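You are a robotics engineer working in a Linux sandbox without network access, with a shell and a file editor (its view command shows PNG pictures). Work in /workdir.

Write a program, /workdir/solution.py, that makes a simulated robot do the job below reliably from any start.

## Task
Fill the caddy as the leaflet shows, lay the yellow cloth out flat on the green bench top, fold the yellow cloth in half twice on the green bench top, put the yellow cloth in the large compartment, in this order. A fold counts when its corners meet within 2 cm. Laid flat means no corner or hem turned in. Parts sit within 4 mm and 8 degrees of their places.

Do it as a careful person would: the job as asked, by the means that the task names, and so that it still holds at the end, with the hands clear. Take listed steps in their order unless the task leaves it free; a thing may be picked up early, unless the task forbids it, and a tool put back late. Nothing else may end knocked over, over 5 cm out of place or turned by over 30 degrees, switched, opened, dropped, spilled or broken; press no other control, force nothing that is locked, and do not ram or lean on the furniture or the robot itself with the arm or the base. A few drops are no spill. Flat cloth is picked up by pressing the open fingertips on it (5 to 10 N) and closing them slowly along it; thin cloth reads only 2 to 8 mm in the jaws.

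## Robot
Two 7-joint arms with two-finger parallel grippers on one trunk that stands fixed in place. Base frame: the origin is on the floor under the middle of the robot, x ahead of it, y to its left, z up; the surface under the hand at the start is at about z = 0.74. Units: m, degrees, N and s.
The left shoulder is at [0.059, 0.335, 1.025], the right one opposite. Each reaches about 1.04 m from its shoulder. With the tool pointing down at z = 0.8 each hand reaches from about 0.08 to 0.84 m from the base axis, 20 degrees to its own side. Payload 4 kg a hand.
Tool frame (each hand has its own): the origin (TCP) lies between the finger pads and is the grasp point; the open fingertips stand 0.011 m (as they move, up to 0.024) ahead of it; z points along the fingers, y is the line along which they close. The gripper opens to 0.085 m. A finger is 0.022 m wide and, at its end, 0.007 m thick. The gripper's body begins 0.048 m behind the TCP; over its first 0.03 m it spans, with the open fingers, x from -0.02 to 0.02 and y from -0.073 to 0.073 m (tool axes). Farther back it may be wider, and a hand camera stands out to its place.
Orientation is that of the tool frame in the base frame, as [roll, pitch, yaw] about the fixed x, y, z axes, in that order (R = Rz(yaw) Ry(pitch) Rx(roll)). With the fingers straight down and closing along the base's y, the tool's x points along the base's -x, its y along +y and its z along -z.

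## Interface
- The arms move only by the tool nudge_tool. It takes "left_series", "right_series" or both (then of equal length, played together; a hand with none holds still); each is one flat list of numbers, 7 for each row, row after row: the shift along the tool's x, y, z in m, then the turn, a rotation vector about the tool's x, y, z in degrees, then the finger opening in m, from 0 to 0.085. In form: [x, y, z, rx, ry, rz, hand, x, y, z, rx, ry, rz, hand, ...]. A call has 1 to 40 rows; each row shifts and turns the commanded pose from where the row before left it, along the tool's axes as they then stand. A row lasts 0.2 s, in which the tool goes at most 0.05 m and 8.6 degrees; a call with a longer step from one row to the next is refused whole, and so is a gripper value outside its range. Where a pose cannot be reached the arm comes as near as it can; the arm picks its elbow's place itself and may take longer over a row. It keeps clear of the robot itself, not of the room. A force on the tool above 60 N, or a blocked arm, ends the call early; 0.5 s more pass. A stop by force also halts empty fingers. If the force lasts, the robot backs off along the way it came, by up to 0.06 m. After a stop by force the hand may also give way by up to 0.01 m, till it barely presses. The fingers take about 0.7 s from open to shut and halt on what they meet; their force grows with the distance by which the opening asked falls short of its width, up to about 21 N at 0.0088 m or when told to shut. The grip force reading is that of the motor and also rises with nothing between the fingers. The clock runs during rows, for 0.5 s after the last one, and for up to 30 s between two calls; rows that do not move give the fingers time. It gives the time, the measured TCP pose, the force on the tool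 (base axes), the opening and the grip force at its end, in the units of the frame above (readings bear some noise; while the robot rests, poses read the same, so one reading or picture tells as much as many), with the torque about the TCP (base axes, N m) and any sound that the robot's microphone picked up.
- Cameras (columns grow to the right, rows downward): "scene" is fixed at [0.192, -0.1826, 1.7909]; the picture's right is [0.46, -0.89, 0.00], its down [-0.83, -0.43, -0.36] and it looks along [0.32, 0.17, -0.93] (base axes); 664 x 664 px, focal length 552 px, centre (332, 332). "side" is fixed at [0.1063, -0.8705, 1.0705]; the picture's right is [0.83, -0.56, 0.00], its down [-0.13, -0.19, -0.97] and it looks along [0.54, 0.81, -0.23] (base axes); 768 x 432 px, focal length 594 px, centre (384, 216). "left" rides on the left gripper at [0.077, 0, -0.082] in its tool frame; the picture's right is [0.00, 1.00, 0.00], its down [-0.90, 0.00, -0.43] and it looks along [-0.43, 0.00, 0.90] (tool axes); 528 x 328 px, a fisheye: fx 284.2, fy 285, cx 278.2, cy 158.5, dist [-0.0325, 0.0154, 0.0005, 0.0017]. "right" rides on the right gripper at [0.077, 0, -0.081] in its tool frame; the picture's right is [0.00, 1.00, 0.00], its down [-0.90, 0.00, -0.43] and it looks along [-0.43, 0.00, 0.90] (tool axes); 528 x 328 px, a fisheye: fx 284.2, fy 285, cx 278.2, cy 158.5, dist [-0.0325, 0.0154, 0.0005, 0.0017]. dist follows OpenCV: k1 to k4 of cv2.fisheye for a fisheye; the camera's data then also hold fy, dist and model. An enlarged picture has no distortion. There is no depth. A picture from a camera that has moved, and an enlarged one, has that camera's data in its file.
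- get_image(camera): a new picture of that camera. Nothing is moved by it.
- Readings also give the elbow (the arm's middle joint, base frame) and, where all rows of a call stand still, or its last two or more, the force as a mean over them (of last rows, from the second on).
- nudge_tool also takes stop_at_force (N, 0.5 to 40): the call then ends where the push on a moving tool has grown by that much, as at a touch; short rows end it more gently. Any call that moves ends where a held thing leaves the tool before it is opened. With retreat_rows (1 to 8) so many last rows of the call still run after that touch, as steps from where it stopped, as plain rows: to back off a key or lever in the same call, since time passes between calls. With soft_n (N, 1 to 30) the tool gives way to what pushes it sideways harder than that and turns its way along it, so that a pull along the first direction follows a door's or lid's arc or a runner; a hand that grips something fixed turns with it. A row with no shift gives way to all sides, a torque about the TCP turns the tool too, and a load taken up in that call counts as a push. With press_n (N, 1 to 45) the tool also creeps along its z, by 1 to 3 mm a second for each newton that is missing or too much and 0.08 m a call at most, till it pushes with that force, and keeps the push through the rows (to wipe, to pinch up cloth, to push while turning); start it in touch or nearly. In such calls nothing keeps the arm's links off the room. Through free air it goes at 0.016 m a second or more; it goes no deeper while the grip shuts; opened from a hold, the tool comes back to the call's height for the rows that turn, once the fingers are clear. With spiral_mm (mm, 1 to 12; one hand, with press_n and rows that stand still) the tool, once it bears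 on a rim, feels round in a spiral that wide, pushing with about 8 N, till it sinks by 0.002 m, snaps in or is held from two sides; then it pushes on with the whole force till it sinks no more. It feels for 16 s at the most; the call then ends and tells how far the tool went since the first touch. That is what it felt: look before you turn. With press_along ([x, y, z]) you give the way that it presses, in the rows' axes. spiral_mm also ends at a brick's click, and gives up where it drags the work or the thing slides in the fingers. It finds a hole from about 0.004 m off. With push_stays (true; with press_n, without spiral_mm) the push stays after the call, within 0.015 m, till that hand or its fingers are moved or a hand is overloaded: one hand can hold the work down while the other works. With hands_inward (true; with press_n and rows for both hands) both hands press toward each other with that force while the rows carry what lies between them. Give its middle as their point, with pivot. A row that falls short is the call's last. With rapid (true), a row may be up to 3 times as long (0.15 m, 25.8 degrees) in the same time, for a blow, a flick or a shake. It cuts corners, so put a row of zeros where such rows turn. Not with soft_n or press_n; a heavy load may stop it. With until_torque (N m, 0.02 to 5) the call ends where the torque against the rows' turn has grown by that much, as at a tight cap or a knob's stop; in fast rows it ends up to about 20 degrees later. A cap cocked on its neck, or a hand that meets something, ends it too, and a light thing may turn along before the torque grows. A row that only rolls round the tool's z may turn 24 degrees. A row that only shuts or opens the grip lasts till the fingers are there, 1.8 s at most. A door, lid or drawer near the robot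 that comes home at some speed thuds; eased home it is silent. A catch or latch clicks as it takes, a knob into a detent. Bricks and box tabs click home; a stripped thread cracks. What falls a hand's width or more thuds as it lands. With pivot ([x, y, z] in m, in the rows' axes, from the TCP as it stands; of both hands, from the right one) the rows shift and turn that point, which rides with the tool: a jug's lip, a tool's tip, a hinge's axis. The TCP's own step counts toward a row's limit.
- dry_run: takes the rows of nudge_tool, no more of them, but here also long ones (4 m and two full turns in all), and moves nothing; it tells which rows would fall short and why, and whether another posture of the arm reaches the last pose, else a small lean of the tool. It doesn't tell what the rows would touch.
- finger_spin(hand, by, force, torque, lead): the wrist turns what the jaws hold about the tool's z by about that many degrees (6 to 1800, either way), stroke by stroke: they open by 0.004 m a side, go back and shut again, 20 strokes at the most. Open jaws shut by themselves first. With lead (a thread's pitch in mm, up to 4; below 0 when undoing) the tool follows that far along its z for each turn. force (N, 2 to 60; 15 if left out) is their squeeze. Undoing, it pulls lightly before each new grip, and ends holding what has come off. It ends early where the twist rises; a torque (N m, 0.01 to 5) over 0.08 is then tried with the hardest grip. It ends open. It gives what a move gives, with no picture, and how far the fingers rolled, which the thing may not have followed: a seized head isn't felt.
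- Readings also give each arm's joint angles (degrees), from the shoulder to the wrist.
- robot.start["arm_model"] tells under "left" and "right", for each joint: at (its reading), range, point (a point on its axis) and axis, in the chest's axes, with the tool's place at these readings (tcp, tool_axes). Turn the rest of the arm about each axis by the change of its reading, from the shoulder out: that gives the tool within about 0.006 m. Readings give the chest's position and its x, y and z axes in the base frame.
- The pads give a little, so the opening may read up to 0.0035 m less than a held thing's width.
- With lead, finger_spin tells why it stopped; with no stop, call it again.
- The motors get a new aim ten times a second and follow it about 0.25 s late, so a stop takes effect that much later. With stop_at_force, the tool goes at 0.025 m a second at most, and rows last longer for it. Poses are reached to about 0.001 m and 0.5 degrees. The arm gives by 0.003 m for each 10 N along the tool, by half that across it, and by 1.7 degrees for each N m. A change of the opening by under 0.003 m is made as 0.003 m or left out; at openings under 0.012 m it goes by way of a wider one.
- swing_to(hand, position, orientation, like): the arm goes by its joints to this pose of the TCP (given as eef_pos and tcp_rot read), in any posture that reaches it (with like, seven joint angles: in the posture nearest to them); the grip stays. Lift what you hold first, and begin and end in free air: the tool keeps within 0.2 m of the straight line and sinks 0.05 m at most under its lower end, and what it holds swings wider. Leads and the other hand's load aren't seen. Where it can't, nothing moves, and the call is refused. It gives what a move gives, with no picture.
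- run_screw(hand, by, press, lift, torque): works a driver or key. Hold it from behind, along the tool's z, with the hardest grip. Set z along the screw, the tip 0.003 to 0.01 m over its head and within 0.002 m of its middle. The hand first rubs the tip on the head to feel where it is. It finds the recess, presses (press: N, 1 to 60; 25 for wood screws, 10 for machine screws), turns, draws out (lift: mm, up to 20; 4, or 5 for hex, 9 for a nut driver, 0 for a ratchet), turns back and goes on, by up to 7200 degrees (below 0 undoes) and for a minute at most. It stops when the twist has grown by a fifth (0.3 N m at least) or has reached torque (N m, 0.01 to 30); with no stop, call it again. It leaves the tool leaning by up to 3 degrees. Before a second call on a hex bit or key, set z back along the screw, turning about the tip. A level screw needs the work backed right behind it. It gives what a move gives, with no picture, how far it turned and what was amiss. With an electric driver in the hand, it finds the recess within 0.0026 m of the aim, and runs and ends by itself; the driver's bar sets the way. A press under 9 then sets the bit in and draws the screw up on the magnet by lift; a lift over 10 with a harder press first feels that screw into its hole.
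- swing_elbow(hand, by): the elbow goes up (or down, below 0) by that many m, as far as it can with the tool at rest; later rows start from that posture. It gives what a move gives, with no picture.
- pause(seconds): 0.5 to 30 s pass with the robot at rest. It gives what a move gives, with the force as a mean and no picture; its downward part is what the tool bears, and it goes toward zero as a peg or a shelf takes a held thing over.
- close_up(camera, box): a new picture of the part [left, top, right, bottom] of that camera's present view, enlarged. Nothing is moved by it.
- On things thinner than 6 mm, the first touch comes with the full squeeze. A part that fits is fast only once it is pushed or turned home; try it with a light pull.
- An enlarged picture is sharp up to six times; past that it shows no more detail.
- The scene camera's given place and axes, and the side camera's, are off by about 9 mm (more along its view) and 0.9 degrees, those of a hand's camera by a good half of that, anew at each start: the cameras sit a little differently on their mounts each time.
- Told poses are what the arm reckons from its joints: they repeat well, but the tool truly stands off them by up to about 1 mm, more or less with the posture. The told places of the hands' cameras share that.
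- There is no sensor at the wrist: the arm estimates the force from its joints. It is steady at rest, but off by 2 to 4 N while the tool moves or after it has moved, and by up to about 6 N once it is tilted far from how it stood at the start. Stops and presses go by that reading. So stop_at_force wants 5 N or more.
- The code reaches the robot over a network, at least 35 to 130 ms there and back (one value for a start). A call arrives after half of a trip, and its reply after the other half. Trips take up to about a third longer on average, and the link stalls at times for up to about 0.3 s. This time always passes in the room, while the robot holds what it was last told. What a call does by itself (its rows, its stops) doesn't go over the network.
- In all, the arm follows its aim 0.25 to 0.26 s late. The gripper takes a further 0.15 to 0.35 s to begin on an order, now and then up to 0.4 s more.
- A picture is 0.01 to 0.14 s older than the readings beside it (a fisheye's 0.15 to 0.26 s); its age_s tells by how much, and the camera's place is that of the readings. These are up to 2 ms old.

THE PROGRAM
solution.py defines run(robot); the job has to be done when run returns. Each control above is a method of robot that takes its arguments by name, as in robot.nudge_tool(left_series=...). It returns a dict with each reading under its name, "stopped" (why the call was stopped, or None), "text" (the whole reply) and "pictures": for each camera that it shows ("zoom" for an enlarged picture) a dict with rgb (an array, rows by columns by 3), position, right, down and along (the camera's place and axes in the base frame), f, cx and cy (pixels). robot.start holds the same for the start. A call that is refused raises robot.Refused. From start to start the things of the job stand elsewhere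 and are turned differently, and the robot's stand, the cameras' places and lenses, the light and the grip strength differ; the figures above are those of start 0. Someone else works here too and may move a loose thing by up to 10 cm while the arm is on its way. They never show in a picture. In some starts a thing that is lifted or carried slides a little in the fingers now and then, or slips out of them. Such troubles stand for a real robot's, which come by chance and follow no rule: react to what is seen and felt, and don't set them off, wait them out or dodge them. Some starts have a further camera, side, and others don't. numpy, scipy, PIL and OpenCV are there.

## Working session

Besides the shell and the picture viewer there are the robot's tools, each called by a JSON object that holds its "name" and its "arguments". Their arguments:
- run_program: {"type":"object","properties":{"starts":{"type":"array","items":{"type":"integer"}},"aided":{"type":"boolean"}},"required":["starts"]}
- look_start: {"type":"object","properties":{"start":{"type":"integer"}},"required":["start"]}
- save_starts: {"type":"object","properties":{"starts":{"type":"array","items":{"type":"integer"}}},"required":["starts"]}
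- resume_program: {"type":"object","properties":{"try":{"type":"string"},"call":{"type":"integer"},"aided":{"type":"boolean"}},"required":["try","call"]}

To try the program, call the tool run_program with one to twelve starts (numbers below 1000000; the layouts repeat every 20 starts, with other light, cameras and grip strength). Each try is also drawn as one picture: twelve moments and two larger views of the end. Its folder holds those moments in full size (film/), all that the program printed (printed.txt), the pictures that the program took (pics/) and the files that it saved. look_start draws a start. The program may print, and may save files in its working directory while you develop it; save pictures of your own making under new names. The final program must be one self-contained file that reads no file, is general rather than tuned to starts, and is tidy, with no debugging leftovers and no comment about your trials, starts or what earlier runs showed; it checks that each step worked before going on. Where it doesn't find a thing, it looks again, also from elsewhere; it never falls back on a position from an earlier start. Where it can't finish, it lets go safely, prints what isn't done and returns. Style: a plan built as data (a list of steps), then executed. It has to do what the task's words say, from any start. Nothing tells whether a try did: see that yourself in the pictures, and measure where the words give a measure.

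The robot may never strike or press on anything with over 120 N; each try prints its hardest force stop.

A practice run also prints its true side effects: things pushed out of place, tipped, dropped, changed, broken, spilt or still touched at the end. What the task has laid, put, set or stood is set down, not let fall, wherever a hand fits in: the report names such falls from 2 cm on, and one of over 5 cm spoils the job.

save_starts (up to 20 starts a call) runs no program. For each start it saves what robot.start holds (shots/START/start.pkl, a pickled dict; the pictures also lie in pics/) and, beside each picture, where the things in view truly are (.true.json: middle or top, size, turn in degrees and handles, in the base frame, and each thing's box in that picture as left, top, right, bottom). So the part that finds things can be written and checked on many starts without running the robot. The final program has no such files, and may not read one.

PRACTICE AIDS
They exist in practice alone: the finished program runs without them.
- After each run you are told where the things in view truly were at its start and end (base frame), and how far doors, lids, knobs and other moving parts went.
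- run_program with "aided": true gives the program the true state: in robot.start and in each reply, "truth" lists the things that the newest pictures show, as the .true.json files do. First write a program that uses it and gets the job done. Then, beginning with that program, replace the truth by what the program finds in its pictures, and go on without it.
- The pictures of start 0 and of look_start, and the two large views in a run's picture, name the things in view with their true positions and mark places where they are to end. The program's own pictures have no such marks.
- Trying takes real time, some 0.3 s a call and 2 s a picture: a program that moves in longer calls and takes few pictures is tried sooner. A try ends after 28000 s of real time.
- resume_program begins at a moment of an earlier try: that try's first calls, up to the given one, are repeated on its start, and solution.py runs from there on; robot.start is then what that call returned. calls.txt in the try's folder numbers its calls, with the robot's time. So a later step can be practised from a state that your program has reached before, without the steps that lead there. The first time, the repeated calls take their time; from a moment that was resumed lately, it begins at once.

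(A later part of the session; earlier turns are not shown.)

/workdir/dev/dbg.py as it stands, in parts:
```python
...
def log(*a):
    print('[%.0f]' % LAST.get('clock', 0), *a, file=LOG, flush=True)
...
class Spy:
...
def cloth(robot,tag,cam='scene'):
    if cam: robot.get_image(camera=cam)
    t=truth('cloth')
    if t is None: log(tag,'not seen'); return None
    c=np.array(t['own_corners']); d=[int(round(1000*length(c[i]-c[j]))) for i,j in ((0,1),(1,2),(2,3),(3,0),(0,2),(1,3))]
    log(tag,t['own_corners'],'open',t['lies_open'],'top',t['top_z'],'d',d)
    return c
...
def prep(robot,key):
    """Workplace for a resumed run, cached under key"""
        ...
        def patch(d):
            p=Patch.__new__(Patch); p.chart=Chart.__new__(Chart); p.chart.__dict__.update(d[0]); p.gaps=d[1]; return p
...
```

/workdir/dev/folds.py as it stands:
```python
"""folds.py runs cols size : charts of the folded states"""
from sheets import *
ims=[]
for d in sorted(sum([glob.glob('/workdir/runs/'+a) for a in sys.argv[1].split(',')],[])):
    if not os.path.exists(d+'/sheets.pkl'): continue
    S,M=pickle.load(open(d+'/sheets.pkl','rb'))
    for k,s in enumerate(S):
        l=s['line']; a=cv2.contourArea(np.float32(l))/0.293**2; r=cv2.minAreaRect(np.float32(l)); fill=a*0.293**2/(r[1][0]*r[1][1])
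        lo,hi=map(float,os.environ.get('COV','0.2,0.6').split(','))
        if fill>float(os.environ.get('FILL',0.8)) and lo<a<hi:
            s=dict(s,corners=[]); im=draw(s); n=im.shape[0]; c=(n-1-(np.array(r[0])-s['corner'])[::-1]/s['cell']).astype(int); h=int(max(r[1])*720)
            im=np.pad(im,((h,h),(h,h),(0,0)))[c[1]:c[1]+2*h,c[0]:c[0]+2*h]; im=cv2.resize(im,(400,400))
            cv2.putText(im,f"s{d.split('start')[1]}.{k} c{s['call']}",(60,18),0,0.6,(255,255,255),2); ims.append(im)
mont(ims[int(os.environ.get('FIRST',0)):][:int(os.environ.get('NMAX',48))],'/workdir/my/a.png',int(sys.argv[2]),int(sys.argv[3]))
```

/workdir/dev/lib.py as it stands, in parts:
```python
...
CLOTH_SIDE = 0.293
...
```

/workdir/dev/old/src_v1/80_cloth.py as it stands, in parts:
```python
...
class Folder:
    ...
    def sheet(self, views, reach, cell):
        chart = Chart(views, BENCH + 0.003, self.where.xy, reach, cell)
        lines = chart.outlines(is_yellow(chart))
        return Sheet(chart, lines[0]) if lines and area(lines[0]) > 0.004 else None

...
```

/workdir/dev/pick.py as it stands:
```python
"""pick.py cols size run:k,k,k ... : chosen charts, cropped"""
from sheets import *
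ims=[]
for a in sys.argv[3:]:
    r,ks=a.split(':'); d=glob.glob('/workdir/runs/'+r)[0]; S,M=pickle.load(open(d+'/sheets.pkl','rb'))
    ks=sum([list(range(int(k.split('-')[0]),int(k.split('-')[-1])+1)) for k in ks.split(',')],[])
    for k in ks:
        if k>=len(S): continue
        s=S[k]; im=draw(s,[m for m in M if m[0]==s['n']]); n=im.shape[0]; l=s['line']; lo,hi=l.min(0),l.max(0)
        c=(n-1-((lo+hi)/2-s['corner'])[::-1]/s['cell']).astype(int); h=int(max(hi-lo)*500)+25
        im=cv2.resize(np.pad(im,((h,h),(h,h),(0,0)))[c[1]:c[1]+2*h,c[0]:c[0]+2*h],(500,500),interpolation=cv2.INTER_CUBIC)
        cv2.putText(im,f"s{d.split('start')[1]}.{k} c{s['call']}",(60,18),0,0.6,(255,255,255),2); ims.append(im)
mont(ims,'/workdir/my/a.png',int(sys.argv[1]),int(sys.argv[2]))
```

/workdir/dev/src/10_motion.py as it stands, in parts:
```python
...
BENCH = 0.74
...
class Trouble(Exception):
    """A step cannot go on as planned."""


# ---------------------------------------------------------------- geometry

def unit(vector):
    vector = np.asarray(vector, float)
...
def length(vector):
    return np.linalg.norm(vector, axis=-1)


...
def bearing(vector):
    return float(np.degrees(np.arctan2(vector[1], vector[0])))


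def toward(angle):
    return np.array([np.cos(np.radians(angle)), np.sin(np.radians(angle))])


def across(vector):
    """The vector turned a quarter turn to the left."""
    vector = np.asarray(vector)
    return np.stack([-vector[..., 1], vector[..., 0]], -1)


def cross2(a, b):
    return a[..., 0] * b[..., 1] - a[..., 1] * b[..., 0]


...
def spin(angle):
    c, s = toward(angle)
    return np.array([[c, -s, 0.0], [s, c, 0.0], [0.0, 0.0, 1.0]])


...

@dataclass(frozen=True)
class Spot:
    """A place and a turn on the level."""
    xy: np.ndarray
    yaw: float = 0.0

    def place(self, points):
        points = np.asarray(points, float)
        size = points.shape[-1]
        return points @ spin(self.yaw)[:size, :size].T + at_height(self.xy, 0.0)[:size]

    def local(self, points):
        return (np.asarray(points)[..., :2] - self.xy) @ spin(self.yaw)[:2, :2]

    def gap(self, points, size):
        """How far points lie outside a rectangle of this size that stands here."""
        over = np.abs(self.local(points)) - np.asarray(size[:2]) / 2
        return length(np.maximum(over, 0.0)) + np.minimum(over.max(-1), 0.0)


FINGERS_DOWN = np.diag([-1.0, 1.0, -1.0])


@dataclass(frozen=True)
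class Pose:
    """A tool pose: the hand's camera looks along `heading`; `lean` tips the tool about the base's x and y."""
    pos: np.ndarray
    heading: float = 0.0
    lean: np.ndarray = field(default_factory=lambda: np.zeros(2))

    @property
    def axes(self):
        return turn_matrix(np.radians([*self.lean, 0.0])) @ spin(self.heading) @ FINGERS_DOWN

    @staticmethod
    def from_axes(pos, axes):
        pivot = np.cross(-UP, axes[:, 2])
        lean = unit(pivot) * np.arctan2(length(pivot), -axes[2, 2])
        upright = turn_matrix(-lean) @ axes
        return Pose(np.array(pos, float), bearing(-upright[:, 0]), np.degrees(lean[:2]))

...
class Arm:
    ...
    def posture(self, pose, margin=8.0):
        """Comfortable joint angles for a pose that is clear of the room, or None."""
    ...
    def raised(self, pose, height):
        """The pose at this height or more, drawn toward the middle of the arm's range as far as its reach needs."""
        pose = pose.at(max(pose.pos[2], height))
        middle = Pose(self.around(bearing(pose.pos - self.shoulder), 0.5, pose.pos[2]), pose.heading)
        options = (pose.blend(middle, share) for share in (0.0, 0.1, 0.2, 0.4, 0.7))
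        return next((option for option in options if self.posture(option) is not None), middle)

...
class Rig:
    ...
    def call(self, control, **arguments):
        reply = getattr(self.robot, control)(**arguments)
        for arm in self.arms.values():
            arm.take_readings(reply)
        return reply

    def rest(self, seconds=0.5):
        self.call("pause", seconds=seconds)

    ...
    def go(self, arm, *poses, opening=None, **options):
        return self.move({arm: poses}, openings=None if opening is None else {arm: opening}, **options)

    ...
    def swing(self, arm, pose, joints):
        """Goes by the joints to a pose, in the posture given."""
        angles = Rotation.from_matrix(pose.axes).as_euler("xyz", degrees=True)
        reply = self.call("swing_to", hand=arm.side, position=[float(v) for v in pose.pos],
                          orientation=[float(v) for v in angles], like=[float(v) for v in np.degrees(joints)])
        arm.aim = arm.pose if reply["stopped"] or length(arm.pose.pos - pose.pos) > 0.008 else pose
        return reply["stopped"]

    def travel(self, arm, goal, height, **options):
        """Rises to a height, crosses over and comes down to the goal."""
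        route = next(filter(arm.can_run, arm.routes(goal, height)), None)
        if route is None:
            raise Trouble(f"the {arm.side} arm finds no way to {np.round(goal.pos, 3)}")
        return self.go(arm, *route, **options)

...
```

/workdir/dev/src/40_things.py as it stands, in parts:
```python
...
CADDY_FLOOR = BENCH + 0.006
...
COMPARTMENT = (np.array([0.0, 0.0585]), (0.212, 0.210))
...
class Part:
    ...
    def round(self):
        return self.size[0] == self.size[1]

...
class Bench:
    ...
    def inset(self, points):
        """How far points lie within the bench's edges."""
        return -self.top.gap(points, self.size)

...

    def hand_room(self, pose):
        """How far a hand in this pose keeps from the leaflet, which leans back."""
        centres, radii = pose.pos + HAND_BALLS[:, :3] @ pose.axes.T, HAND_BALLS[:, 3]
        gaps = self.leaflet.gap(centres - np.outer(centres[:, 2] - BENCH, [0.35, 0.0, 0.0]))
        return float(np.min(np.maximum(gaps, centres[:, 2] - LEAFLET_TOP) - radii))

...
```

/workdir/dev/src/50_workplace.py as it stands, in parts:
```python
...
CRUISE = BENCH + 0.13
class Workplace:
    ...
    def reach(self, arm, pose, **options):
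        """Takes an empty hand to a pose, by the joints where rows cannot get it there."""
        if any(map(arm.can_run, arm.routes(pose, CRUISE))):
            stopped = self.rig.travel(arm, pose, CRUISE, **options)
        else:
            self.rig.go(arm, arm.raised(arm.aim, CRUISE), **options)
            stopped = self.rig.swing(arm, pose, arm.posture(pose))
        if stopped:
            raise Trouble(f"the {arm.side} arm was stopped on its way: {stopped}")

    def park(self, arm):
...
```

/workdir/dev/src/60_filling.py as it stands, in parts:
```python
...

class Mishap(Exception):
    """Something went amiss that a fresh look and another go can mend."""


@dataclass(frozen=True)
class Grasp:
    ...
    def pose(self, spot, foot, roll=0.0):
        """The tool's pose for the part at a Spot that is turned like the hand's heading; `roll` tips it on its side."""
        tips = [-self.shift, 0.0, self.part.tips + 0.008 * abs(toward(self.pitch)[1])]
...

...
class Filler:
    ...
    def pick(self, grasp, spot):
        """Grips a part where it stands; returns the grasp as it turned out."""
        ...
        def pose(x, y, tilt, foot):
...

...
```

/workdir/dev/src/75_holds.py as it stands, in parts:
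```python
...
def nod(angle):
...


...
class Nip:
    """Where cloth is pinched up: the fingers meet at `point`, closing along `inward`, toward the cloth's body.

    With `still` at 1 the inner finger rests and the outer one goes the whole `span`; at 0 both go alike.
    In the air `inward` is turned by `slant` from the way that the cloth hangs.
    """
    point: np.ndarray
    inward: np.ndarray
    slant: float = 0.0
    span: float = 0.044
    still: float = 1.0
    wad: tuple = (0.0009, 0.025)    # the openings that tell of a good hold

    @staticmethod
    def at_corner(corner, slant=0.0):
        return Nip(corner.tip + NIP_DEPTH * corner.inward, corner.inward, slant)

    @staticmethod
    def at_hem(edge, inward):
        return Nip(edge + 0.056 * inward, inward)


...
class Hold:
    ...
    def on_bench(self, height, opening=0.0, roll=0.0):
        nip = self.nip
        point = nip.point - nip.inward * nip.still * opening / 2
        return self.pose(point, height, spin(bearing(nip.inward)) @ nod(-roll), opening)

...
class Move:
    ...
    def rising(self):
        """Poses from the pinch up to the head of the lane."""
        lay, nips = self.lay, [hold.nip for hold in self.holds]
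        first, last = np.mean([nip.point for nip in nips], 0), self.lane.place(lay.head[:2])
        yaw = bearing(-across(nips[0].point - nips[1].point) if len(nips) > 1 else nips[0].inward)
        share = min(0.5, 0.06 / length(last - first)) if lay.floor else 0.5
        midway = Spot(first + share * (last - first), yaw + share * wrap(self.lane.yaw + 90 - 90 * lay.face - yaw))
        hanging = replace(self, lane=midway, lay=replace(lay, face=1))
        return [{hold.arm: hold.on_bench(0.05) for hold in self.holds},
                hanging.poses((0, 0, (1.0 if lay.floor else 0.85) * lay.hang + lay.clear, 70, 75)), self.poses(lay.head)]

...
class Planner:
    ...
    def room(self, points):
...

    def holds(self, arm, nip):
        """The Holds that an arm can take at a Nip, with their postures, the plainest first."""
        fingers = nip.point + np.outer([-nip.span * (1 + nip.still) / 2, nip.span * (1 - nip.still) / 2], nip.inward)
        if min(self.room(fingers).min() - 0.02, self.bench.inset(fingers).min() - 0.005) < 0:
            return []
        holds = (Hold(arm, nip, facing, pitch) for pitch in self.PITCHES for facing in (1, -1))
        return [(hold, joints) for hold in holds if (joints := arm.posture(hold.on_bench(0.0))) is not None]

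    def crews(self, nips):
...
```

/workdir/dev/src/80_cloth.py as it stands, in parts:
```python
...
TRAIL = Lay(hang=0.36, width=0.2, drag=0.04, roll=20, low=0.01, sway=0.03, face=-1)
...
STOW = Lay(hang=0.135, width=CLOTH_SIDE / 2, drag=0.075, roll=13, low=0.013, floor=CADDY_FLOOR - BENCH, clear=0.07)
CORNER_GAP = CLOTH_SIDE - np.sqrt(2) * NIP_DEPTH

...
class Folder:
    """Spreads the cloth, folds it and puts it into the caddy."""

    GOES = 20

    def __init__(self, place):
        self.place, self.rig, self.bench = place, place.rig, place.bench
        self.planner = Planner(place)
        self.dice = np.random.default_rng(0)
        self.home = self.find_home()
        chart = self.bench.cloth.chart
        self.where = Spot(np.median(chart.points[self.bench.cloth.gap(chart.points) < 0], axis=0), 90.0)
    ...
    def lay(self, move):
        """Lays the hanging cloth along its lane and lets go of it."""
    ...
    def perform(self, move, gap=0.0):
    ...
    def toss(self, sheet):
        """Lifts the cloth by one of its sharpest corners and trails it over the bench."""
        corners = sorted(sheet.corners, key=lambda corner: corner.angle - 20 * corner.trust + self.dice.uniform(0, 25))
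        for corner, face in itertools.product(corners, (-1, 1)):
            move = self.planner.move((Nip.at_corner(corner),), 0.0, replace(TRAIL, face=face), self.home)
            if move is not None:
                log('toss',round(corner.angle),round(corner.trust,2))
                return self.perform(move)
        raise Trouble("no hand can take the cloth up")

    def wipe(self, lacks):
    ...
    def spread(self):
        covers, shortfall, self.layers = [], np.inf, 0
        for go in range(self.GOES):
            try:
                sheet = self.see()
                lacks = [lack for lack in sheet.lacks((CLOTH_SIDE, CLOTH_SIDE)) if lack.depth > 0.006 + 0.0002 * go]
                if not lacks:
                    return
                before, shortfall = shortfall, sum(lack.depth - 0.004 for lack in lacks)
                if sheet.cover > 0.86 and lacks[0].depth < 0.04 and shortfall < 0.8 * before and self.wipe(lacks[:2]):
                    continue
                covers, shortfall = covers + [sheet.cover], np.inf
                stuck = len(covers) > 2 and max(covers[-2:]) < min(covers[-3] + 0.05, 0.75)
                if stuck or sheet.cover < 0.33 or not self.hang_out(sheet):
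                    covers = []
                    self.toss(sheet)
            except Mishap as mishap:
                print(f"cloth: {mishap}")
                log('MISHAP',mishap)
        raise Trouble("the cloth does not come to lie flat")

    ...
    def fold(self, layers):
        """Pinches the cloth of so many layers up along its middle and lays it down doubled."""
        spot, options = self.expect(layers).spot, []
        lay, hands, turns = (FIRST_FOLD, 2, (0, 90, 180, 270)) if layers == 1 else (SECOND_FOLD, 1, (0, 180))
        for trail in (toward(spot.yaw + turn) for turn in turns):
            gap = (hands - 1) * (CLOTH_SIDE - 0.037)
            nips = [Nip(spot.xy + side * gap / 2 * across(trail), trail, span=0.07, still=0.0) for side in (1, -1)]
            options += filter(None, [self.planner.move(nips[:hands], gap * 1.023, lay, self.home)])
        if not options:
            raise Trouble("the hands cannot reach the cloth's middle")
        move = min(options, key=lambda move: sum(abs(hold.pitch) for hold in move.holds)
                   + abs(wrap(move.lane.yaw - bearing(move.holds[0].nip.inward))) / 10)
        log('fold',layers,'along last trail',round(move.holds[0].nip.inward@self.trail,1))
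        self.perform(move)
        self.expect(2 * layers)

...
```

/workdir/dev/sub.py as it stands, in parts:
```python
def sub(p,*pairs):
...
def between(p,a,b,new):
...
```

View /workdir/my/a.png

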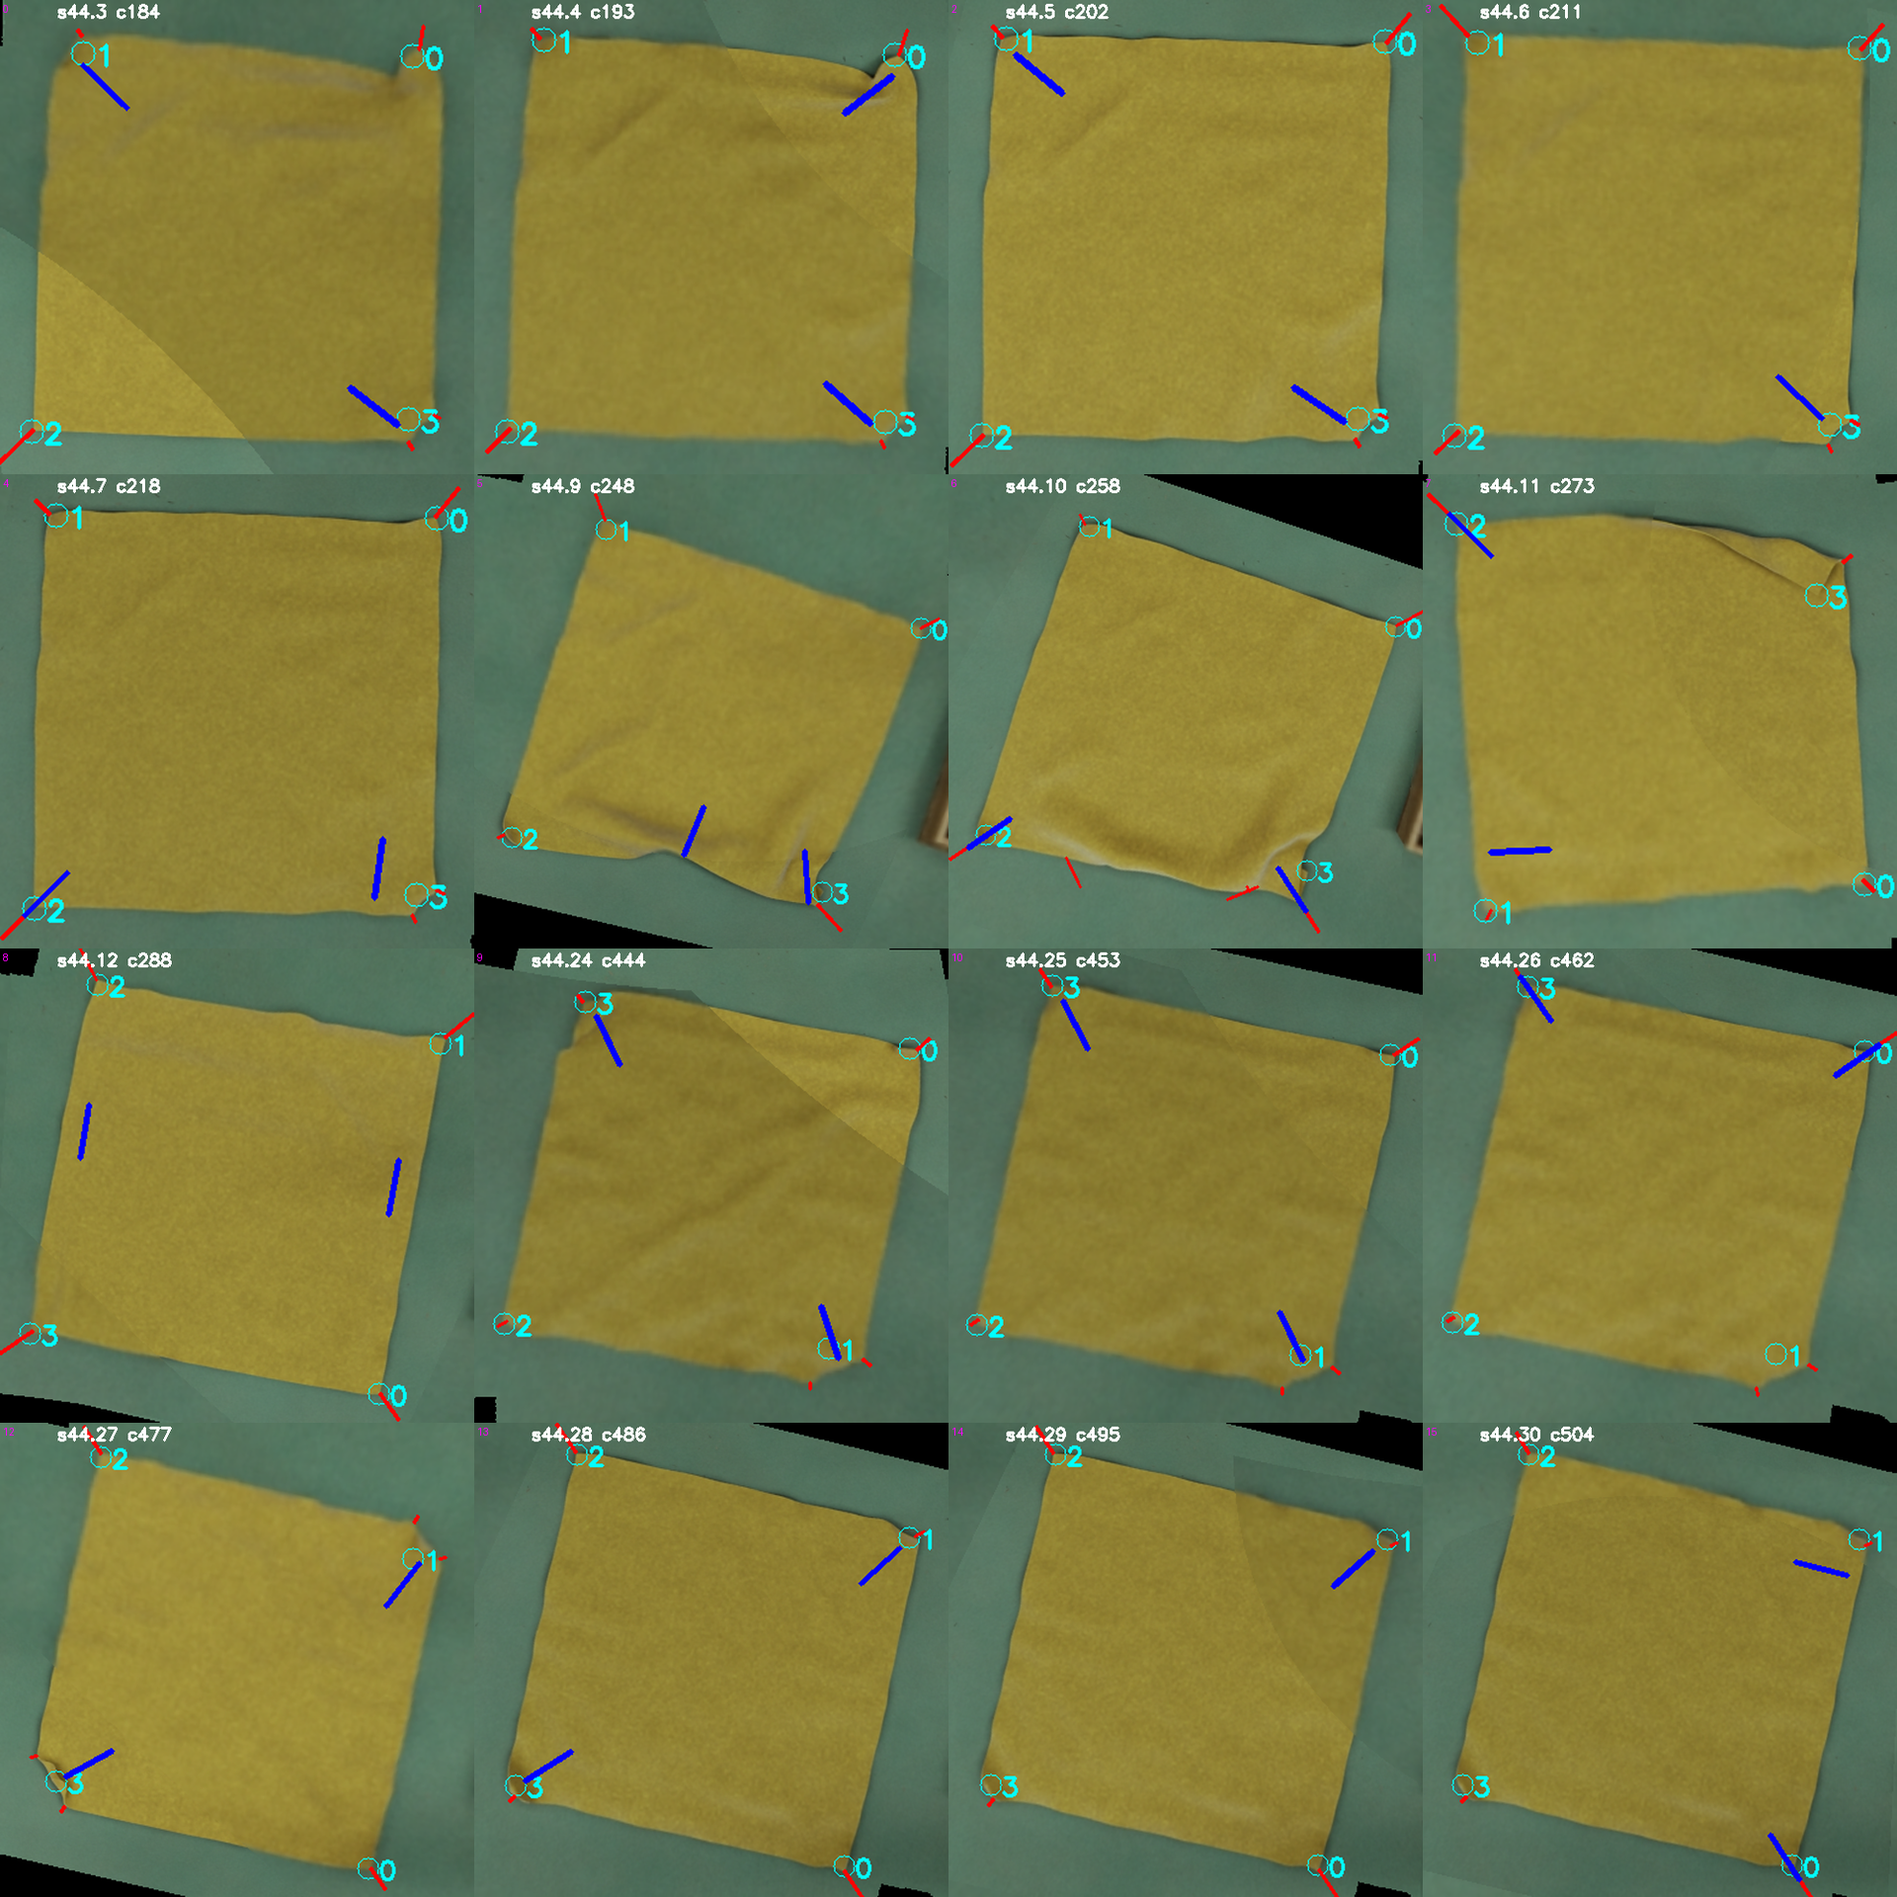

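```bash
cd /workdir/dev
python3 - <<'E'
from sub import *
between('src/75_holds.py','''@dataclass(frozen=True)
class Lay:''','''@dataclass(frozen=True)
class Move:''','''@dataclass(frozen=True)
class Lay:
    """How hanging cloth is laid in a lane, a Spot at the hands' last place that points along the trailing cloth."""
    hang: float             # length of what hangs from the fingers
    width: float
    run: float              # how far the hands go while they come down
    roll: float             # how far the fingers lean in the end
    low: float              # their height then
    skim: float = 0.0       # a shallow stretch before that, in which the hem meets the bench without buckling
    brush: float = 0.0      # how far aside the skim begins; that strokes out the corner on this side
    sway: float = 0.0       # a last drag to one side and back, which draws out pleats
    face: int = 1           # -1 lays it other face up, so that the creases of the pinch curl up and can be wiped out
    floor: float = 0.0      # height of what it is laid on
    clear: float = 0.02     # height at which its hem is carried

    @property
    def course(self):
        """Stages: distance back along the lane, distance aside, height, slope of the cloth, lean of the fingers on it."""
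        last, top, low = 0.6 * self.sway, self.floor + self.hang, self.floor + self.low
        stages = [(last + self.run + self.skim, self.brush, top + 0.014, 65, 90)]
        stages += [(last + self.run, 0, top - 0.02, 58, 86)] if self.skim else []
        stages += [(last + 0.46 * self.run, 0, top - self.hang / 2, 40, 57 + self.roll / 2), (last, 0, low, 0, self.roll)]
        return stages + [(share * last, aside * self.sway, low, 0, self.roll)
                         for share, aside in ((0.67, 0.7), (0.25, -0.7), (0, 0)) if self.sway]

    @property
    def head(self):
        return *self.course[0][:2], self.hang + self.clear, 65, 90

    @property
    def parting(self):
        back = 0.0008 * self.roll
        return [(-back, 0, self.floor + 0.045, 0, self.roll), (-back - 0.005, 0, 0.11, 0, self.roll / 2)]

    def ground(self):
        """Points round where the cloth will rest, and round all that it and the hands sweep."""
        def rim(front, back, half, aside):
            share = np.linspace(0, 1, 7)
            return np.array([(front + s * (back - front), y + aside * s ** 2) for s in share for y in (-half, half)]
                            + [(x, y + half * (2 * s - 1)) for s in share[1:-1] for x, y in ((front, 0), (back, aside))])
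        return (rim(-0.04, self.hang, self.width / 2, 0.0),
                rim(-0.04 - 0.002 * self.roll, self.head[0], self.width / 2 + 0.7 * self.sway, self.brush))


''')
sub('src/75_holds.py',
("    wad: tuple = (0.0009, 0.025)    # the openings that tell of a good hold\n","    wad: tuple = (0.0009, 0.025)    # the openings that tell of a good hold\n    floor: float = 0.0              # height of what the cloth lies on\n"),
("return self.pose(point, height, spin(bearing(nip.inward)) @ nod(-roll), opening)","return self.pose(point, nip.floor + height, spin(bearing(nip.inward)) @ nod(-roll), opening)"),
("        if min(self.room(fingers).min() - 0.02, self.bench.inset(fingers).min() - 0.005) < 0:\n            return []\n",
 "        room = self.bench.compartment_room(fingers) if nip.floor else self.room(fingers)\n        if min(room.min() - 0.02, self.bench.inset(fingers).min() - 0.005) < 0:\n            return []\n"),
("        return [(hold, joints) for hold in holds if (joints := arm.posture(hold.on_bench(0.0))) is not None]",
 "        return [(hold, joints) for hold in holds if (joints := arm.posture(hold.on_bench(0.0))) is not None\n                and arm.posture(hold.on_bench(0.06, nip.span)) is not None]"),
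("share = min(0.5, 0.06 / length(last - first)) if lay.floor else 0.5","walled = lay.floor or nips[0].floor\n        share = min(0.5, 0.06 / length(last - first)) if walled else 0.5"),
("(1.0 if lay.floor else 0.85)","(1.0 if walled else 0.85)"),
)
sub('src/40_things.py',
("    def hand_room(self, pose):",'''    def compartment_room(self, points):
        """How far points lie within the large compartment."""
        return -replace(self.caddy, xy=self.caddy.place(COMPARTMENT[0])).gap(points, COMPARTMENT[1])

    def hand_room(self, pose):'''))
sub('src/60_filling.py',('''class Mishap(Exception):
    """Something went amiss that a fresh look and another go can mend."""


''',''))
sub('src/10_motion.py',('''    """A step cannot go on as planned."""
''','''    """A step cannot go on as planned."""


class Mishap(Exception):
    """Something went amiss that a fresh look and another go can mend."""
'''),
('''        reply = getattr(self.robot, control)(**arguments)
''','''        try:
            reply = getattr(self.robot, control)(**arguments)
        except self.robot.Refused as refusal:
            for arm in self.arms.values():
                arm.aim = arm.pose
            raise Mishap(f"a move was refused ({refusal})") from refusal
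'''),
('raise Trouble(f"the {arm.side} arm finds no way','raise Mishap(f"the {arm.side} arm finds no way'))
sub('src/50_workplace.py',
('''        else:
            self.rig.go(arm, arm.raised(arm.aim, CRUISE), **options)
            stopped = self.rig.swing(arm, pose, arm.posture(pose))
        if stopped:
            raise Trouble(''','''        elif (joints := arm.posture(pose, 3)) is None:
            raise Mishap(f"the {arm.side} arm does not reach {np.round(pose.pos, 3)}")
        else:
            self.rig.go(arm, arm.raised(arm.aim, CRUISE), **options)
            stopped = self.rig.swing(arm, pose, joints)
        if stopped:
            raise Mishap('''))
between('src/80_cloth.py','TRAIL = ','CORNER_GAP = ','''TRAIL = Lay(hang=0.36, width=0.2, run=0.4, roll=20, low=0.01, sway=0.03, face=-1)
SPREAD = Lay(hang=0.275, width=CLOTH_SIDE, run=0.245, roll=12, low=0.008, skim=0.08, sway=0.05, face=-1)
FIRST_FOLD = Lay(hang=0.125, width=CLOTH_SIDE, run=0.125, roll=38, low=0.013, skim=0.1)
SECOND_FOLD = Lay(hang=0.128, width=CLOTH_SIDE / 2, run=0.125, roll=38, low=0.016, skim=0.1, brush=0.09)
STOW = Lay(hang=0.135, width=CLOTH_SIDE / 2, run=0.21, roll=13, low=0.013, floor=CADDY_FLOOR - BENCH, clear=0.07)
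''')
sub('src/80_cloth.py',
('''        raise Trouble("no hand can take the cloth up")
''','''        self.fetch(sheet)

    def fetch(self, sheet):
        """Lifts the cloth wherever a hand can, on the bench or in the large compartment, and trails it over the bench."""
        points = sheet.chart.points[::10, ::10].reshape(-1, 2)
        inside = self.bench.compartment_room(points)
        ease = np.minimum(np.maximum(inside, self.planner.room(points)) - 0.04, -sheet.patch.gap(points))
        for k in np.argsort(-ease * self.dice.uniform(0.5, 1.0, len(ease)))[:min(12, np.sum(ease > 0.005))]:
            nip = Nip(points[k], toward(self.dice.uniform(0, 360)), span=0.06, still=0.0, floor=STOW.floor * (inside[k] > 0))
            move = self.planner.move((nip,), 0.0, replace(TRAIL, hang=0.26, run=0.3, clear=0.07), self.home)
            if move is not None:
                log('fetch')
                return self.perform(move)
        raise Trouble("no hand can take the cloth up")
'''),
('''            gap = (hands - 1) * (CLOTH_SIDE - 0.037)
            nips = [Nip(spot.xy + side * gap / 2 * across(trail), trail, span=0.07, still=0.0) for side in (1, -1)]
            options += filter(None, [self.planner.move(nips[:hands], gap * 1.023, lay, self.home)])
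''','''            gap, middle = (hands - 1) * (CLOTH_SIDE - 0.037), spot.xy + 0.002 * trail
            nips = [Nip(middle + side * gap / 2 * across(trail), trail, span=0.07, still=0.0) for side in (1, -1)]
            brushed = replace(lay, brush=np.copysign(lay.brush, cross2(trail, self.trail)))
            options += filter(None, [self.planner.move(nips[:hands], gap * 1.023, brushed, self.home)])
'''),
("lack.depth > 0.006 + 0.0002 * go","lack.depth > 0.007 + 0.0001 * go"),
("GOES = 20","GOES = 30"),
)
E
sed -n 1,60p fake.py; cat t11.py | head -40
```

```text
"""Offline: a Workplace with a kinematic fake robot, for the planner."""
from t_survey import *
import time,lib
def bench_of(i):
    f=f'/workdir/dev/cache/b{i}.pkl'
    if not os.path.exists(f):
        d=sorted(glob.glob(f'/workdir/runs/03[5678]_start{i}'))[-1]; _,S,eyes,views=load(d); b=Bench(views); b.spots={}
        os.makedirs('/workdir/dev/cache',exist_ok=True); pickle.dump(b,open(f,'wb'))
    return pickle.load(open(f,'rb'))
class R:
    def __init__(s,i): s.start=pickle.load(open(f'/workdir/shots/{i}/start.pkl','rb'))
def place_of(i):
    p=Workplace(R(i)); p.bench=bench_of(i)
    for a in p.arms: a.room=p.bench.hand_room
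    return p
from fake import *
import sys
class C:
    def __init__(s,d):
        s.corner,s.cell,s.seen=d['corner'],d['cell'],d['seen']; s.tint=np.float32(d['tint'])
    tones=Chart.tones; cells=Chart.cells; read=Chart.read; gaps=Chart.gaps; opened=Chart.opened; outlines=Chart.outlines; filled=Chart.filled
def sheet_of(d):
    c=C(d); c.red,c.blue,c.light=c.tones(0.7); return Sheet(c,c.outlines(is_yellow(c))[0])
lib.log=print
if __name__=='__main__':
  d=glob.glob('/workdir/runs/'+sys.argv[1])[0]; S,M=pickle.load(open(d+'/sheets.pkl','rb'))
  f=Folder(place_of(int(d.split('start')[1])%20))
  f.perform=lambda m,g=None: print('  ->',[(h.arm.side,h.facing,h.pitch,h.nip.point.round(3).tolist()) for h in m.holds],round(m.gap,3),m.lane)
  for k,d in enumerate(S):
    s=sheet_of(d); print(k,round(s.cover,2),[(round(c.trust,2),round(s.straight(c,1),2),round(s.straight(c,-1),2)) for c in s.corners if c.trust>0.15]); f.open_out(s)
```

```bash
cd /workdir; ls dev dev/src; wc -l dev/src/*.py
```

```text
dev:
build.sh
cache
cam.py
common.py
common2.py
counter
dbg.py
e1.py
e10.py
e11.py
e12.py
e13.py
e14.py
e15.py
e16.py
e17.py
e18.py
e19.py
e2.py
e20.py
e21.py
e3.py
e4.py
e5.py
e6.py
e7.py
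e8.py
e9.py
empty.py
fake.py
fb.py
fc.py
folds.py
kin.py
last.sh
lastn.sh
lib.py
mont.py
old
pick.py
sheets.py
src
strip.py
sub.py
t10.py
t11.py
t12.py
t2.py
t3.py
t4.py
t5.py
t6.py
t7.py
t8.py
t9.py
t_survey.py
util.py
x0.py

dev/src:
10_motion.py
20_camera.py
30_sight.py
40_things.py
50_workplace.py
60_filling.py
70_sheet.py
75_holds.py
80_cloth.py
90_plan.py
   434 dev/src/10_motion.py
    81 dev/src/20_camera.py
   201 dev/src/30_sight.py
   248 dev/src/40_things.py
    82 dev/src/50_workplace.py
   308 dev/src/60_filling.py
    96 dev/src/70_sheet.py
   215 dev/src/75_holds.py
   293 dev/src/80_cloth.py
    70 dev/src/90_plan.py
  2028 total
```

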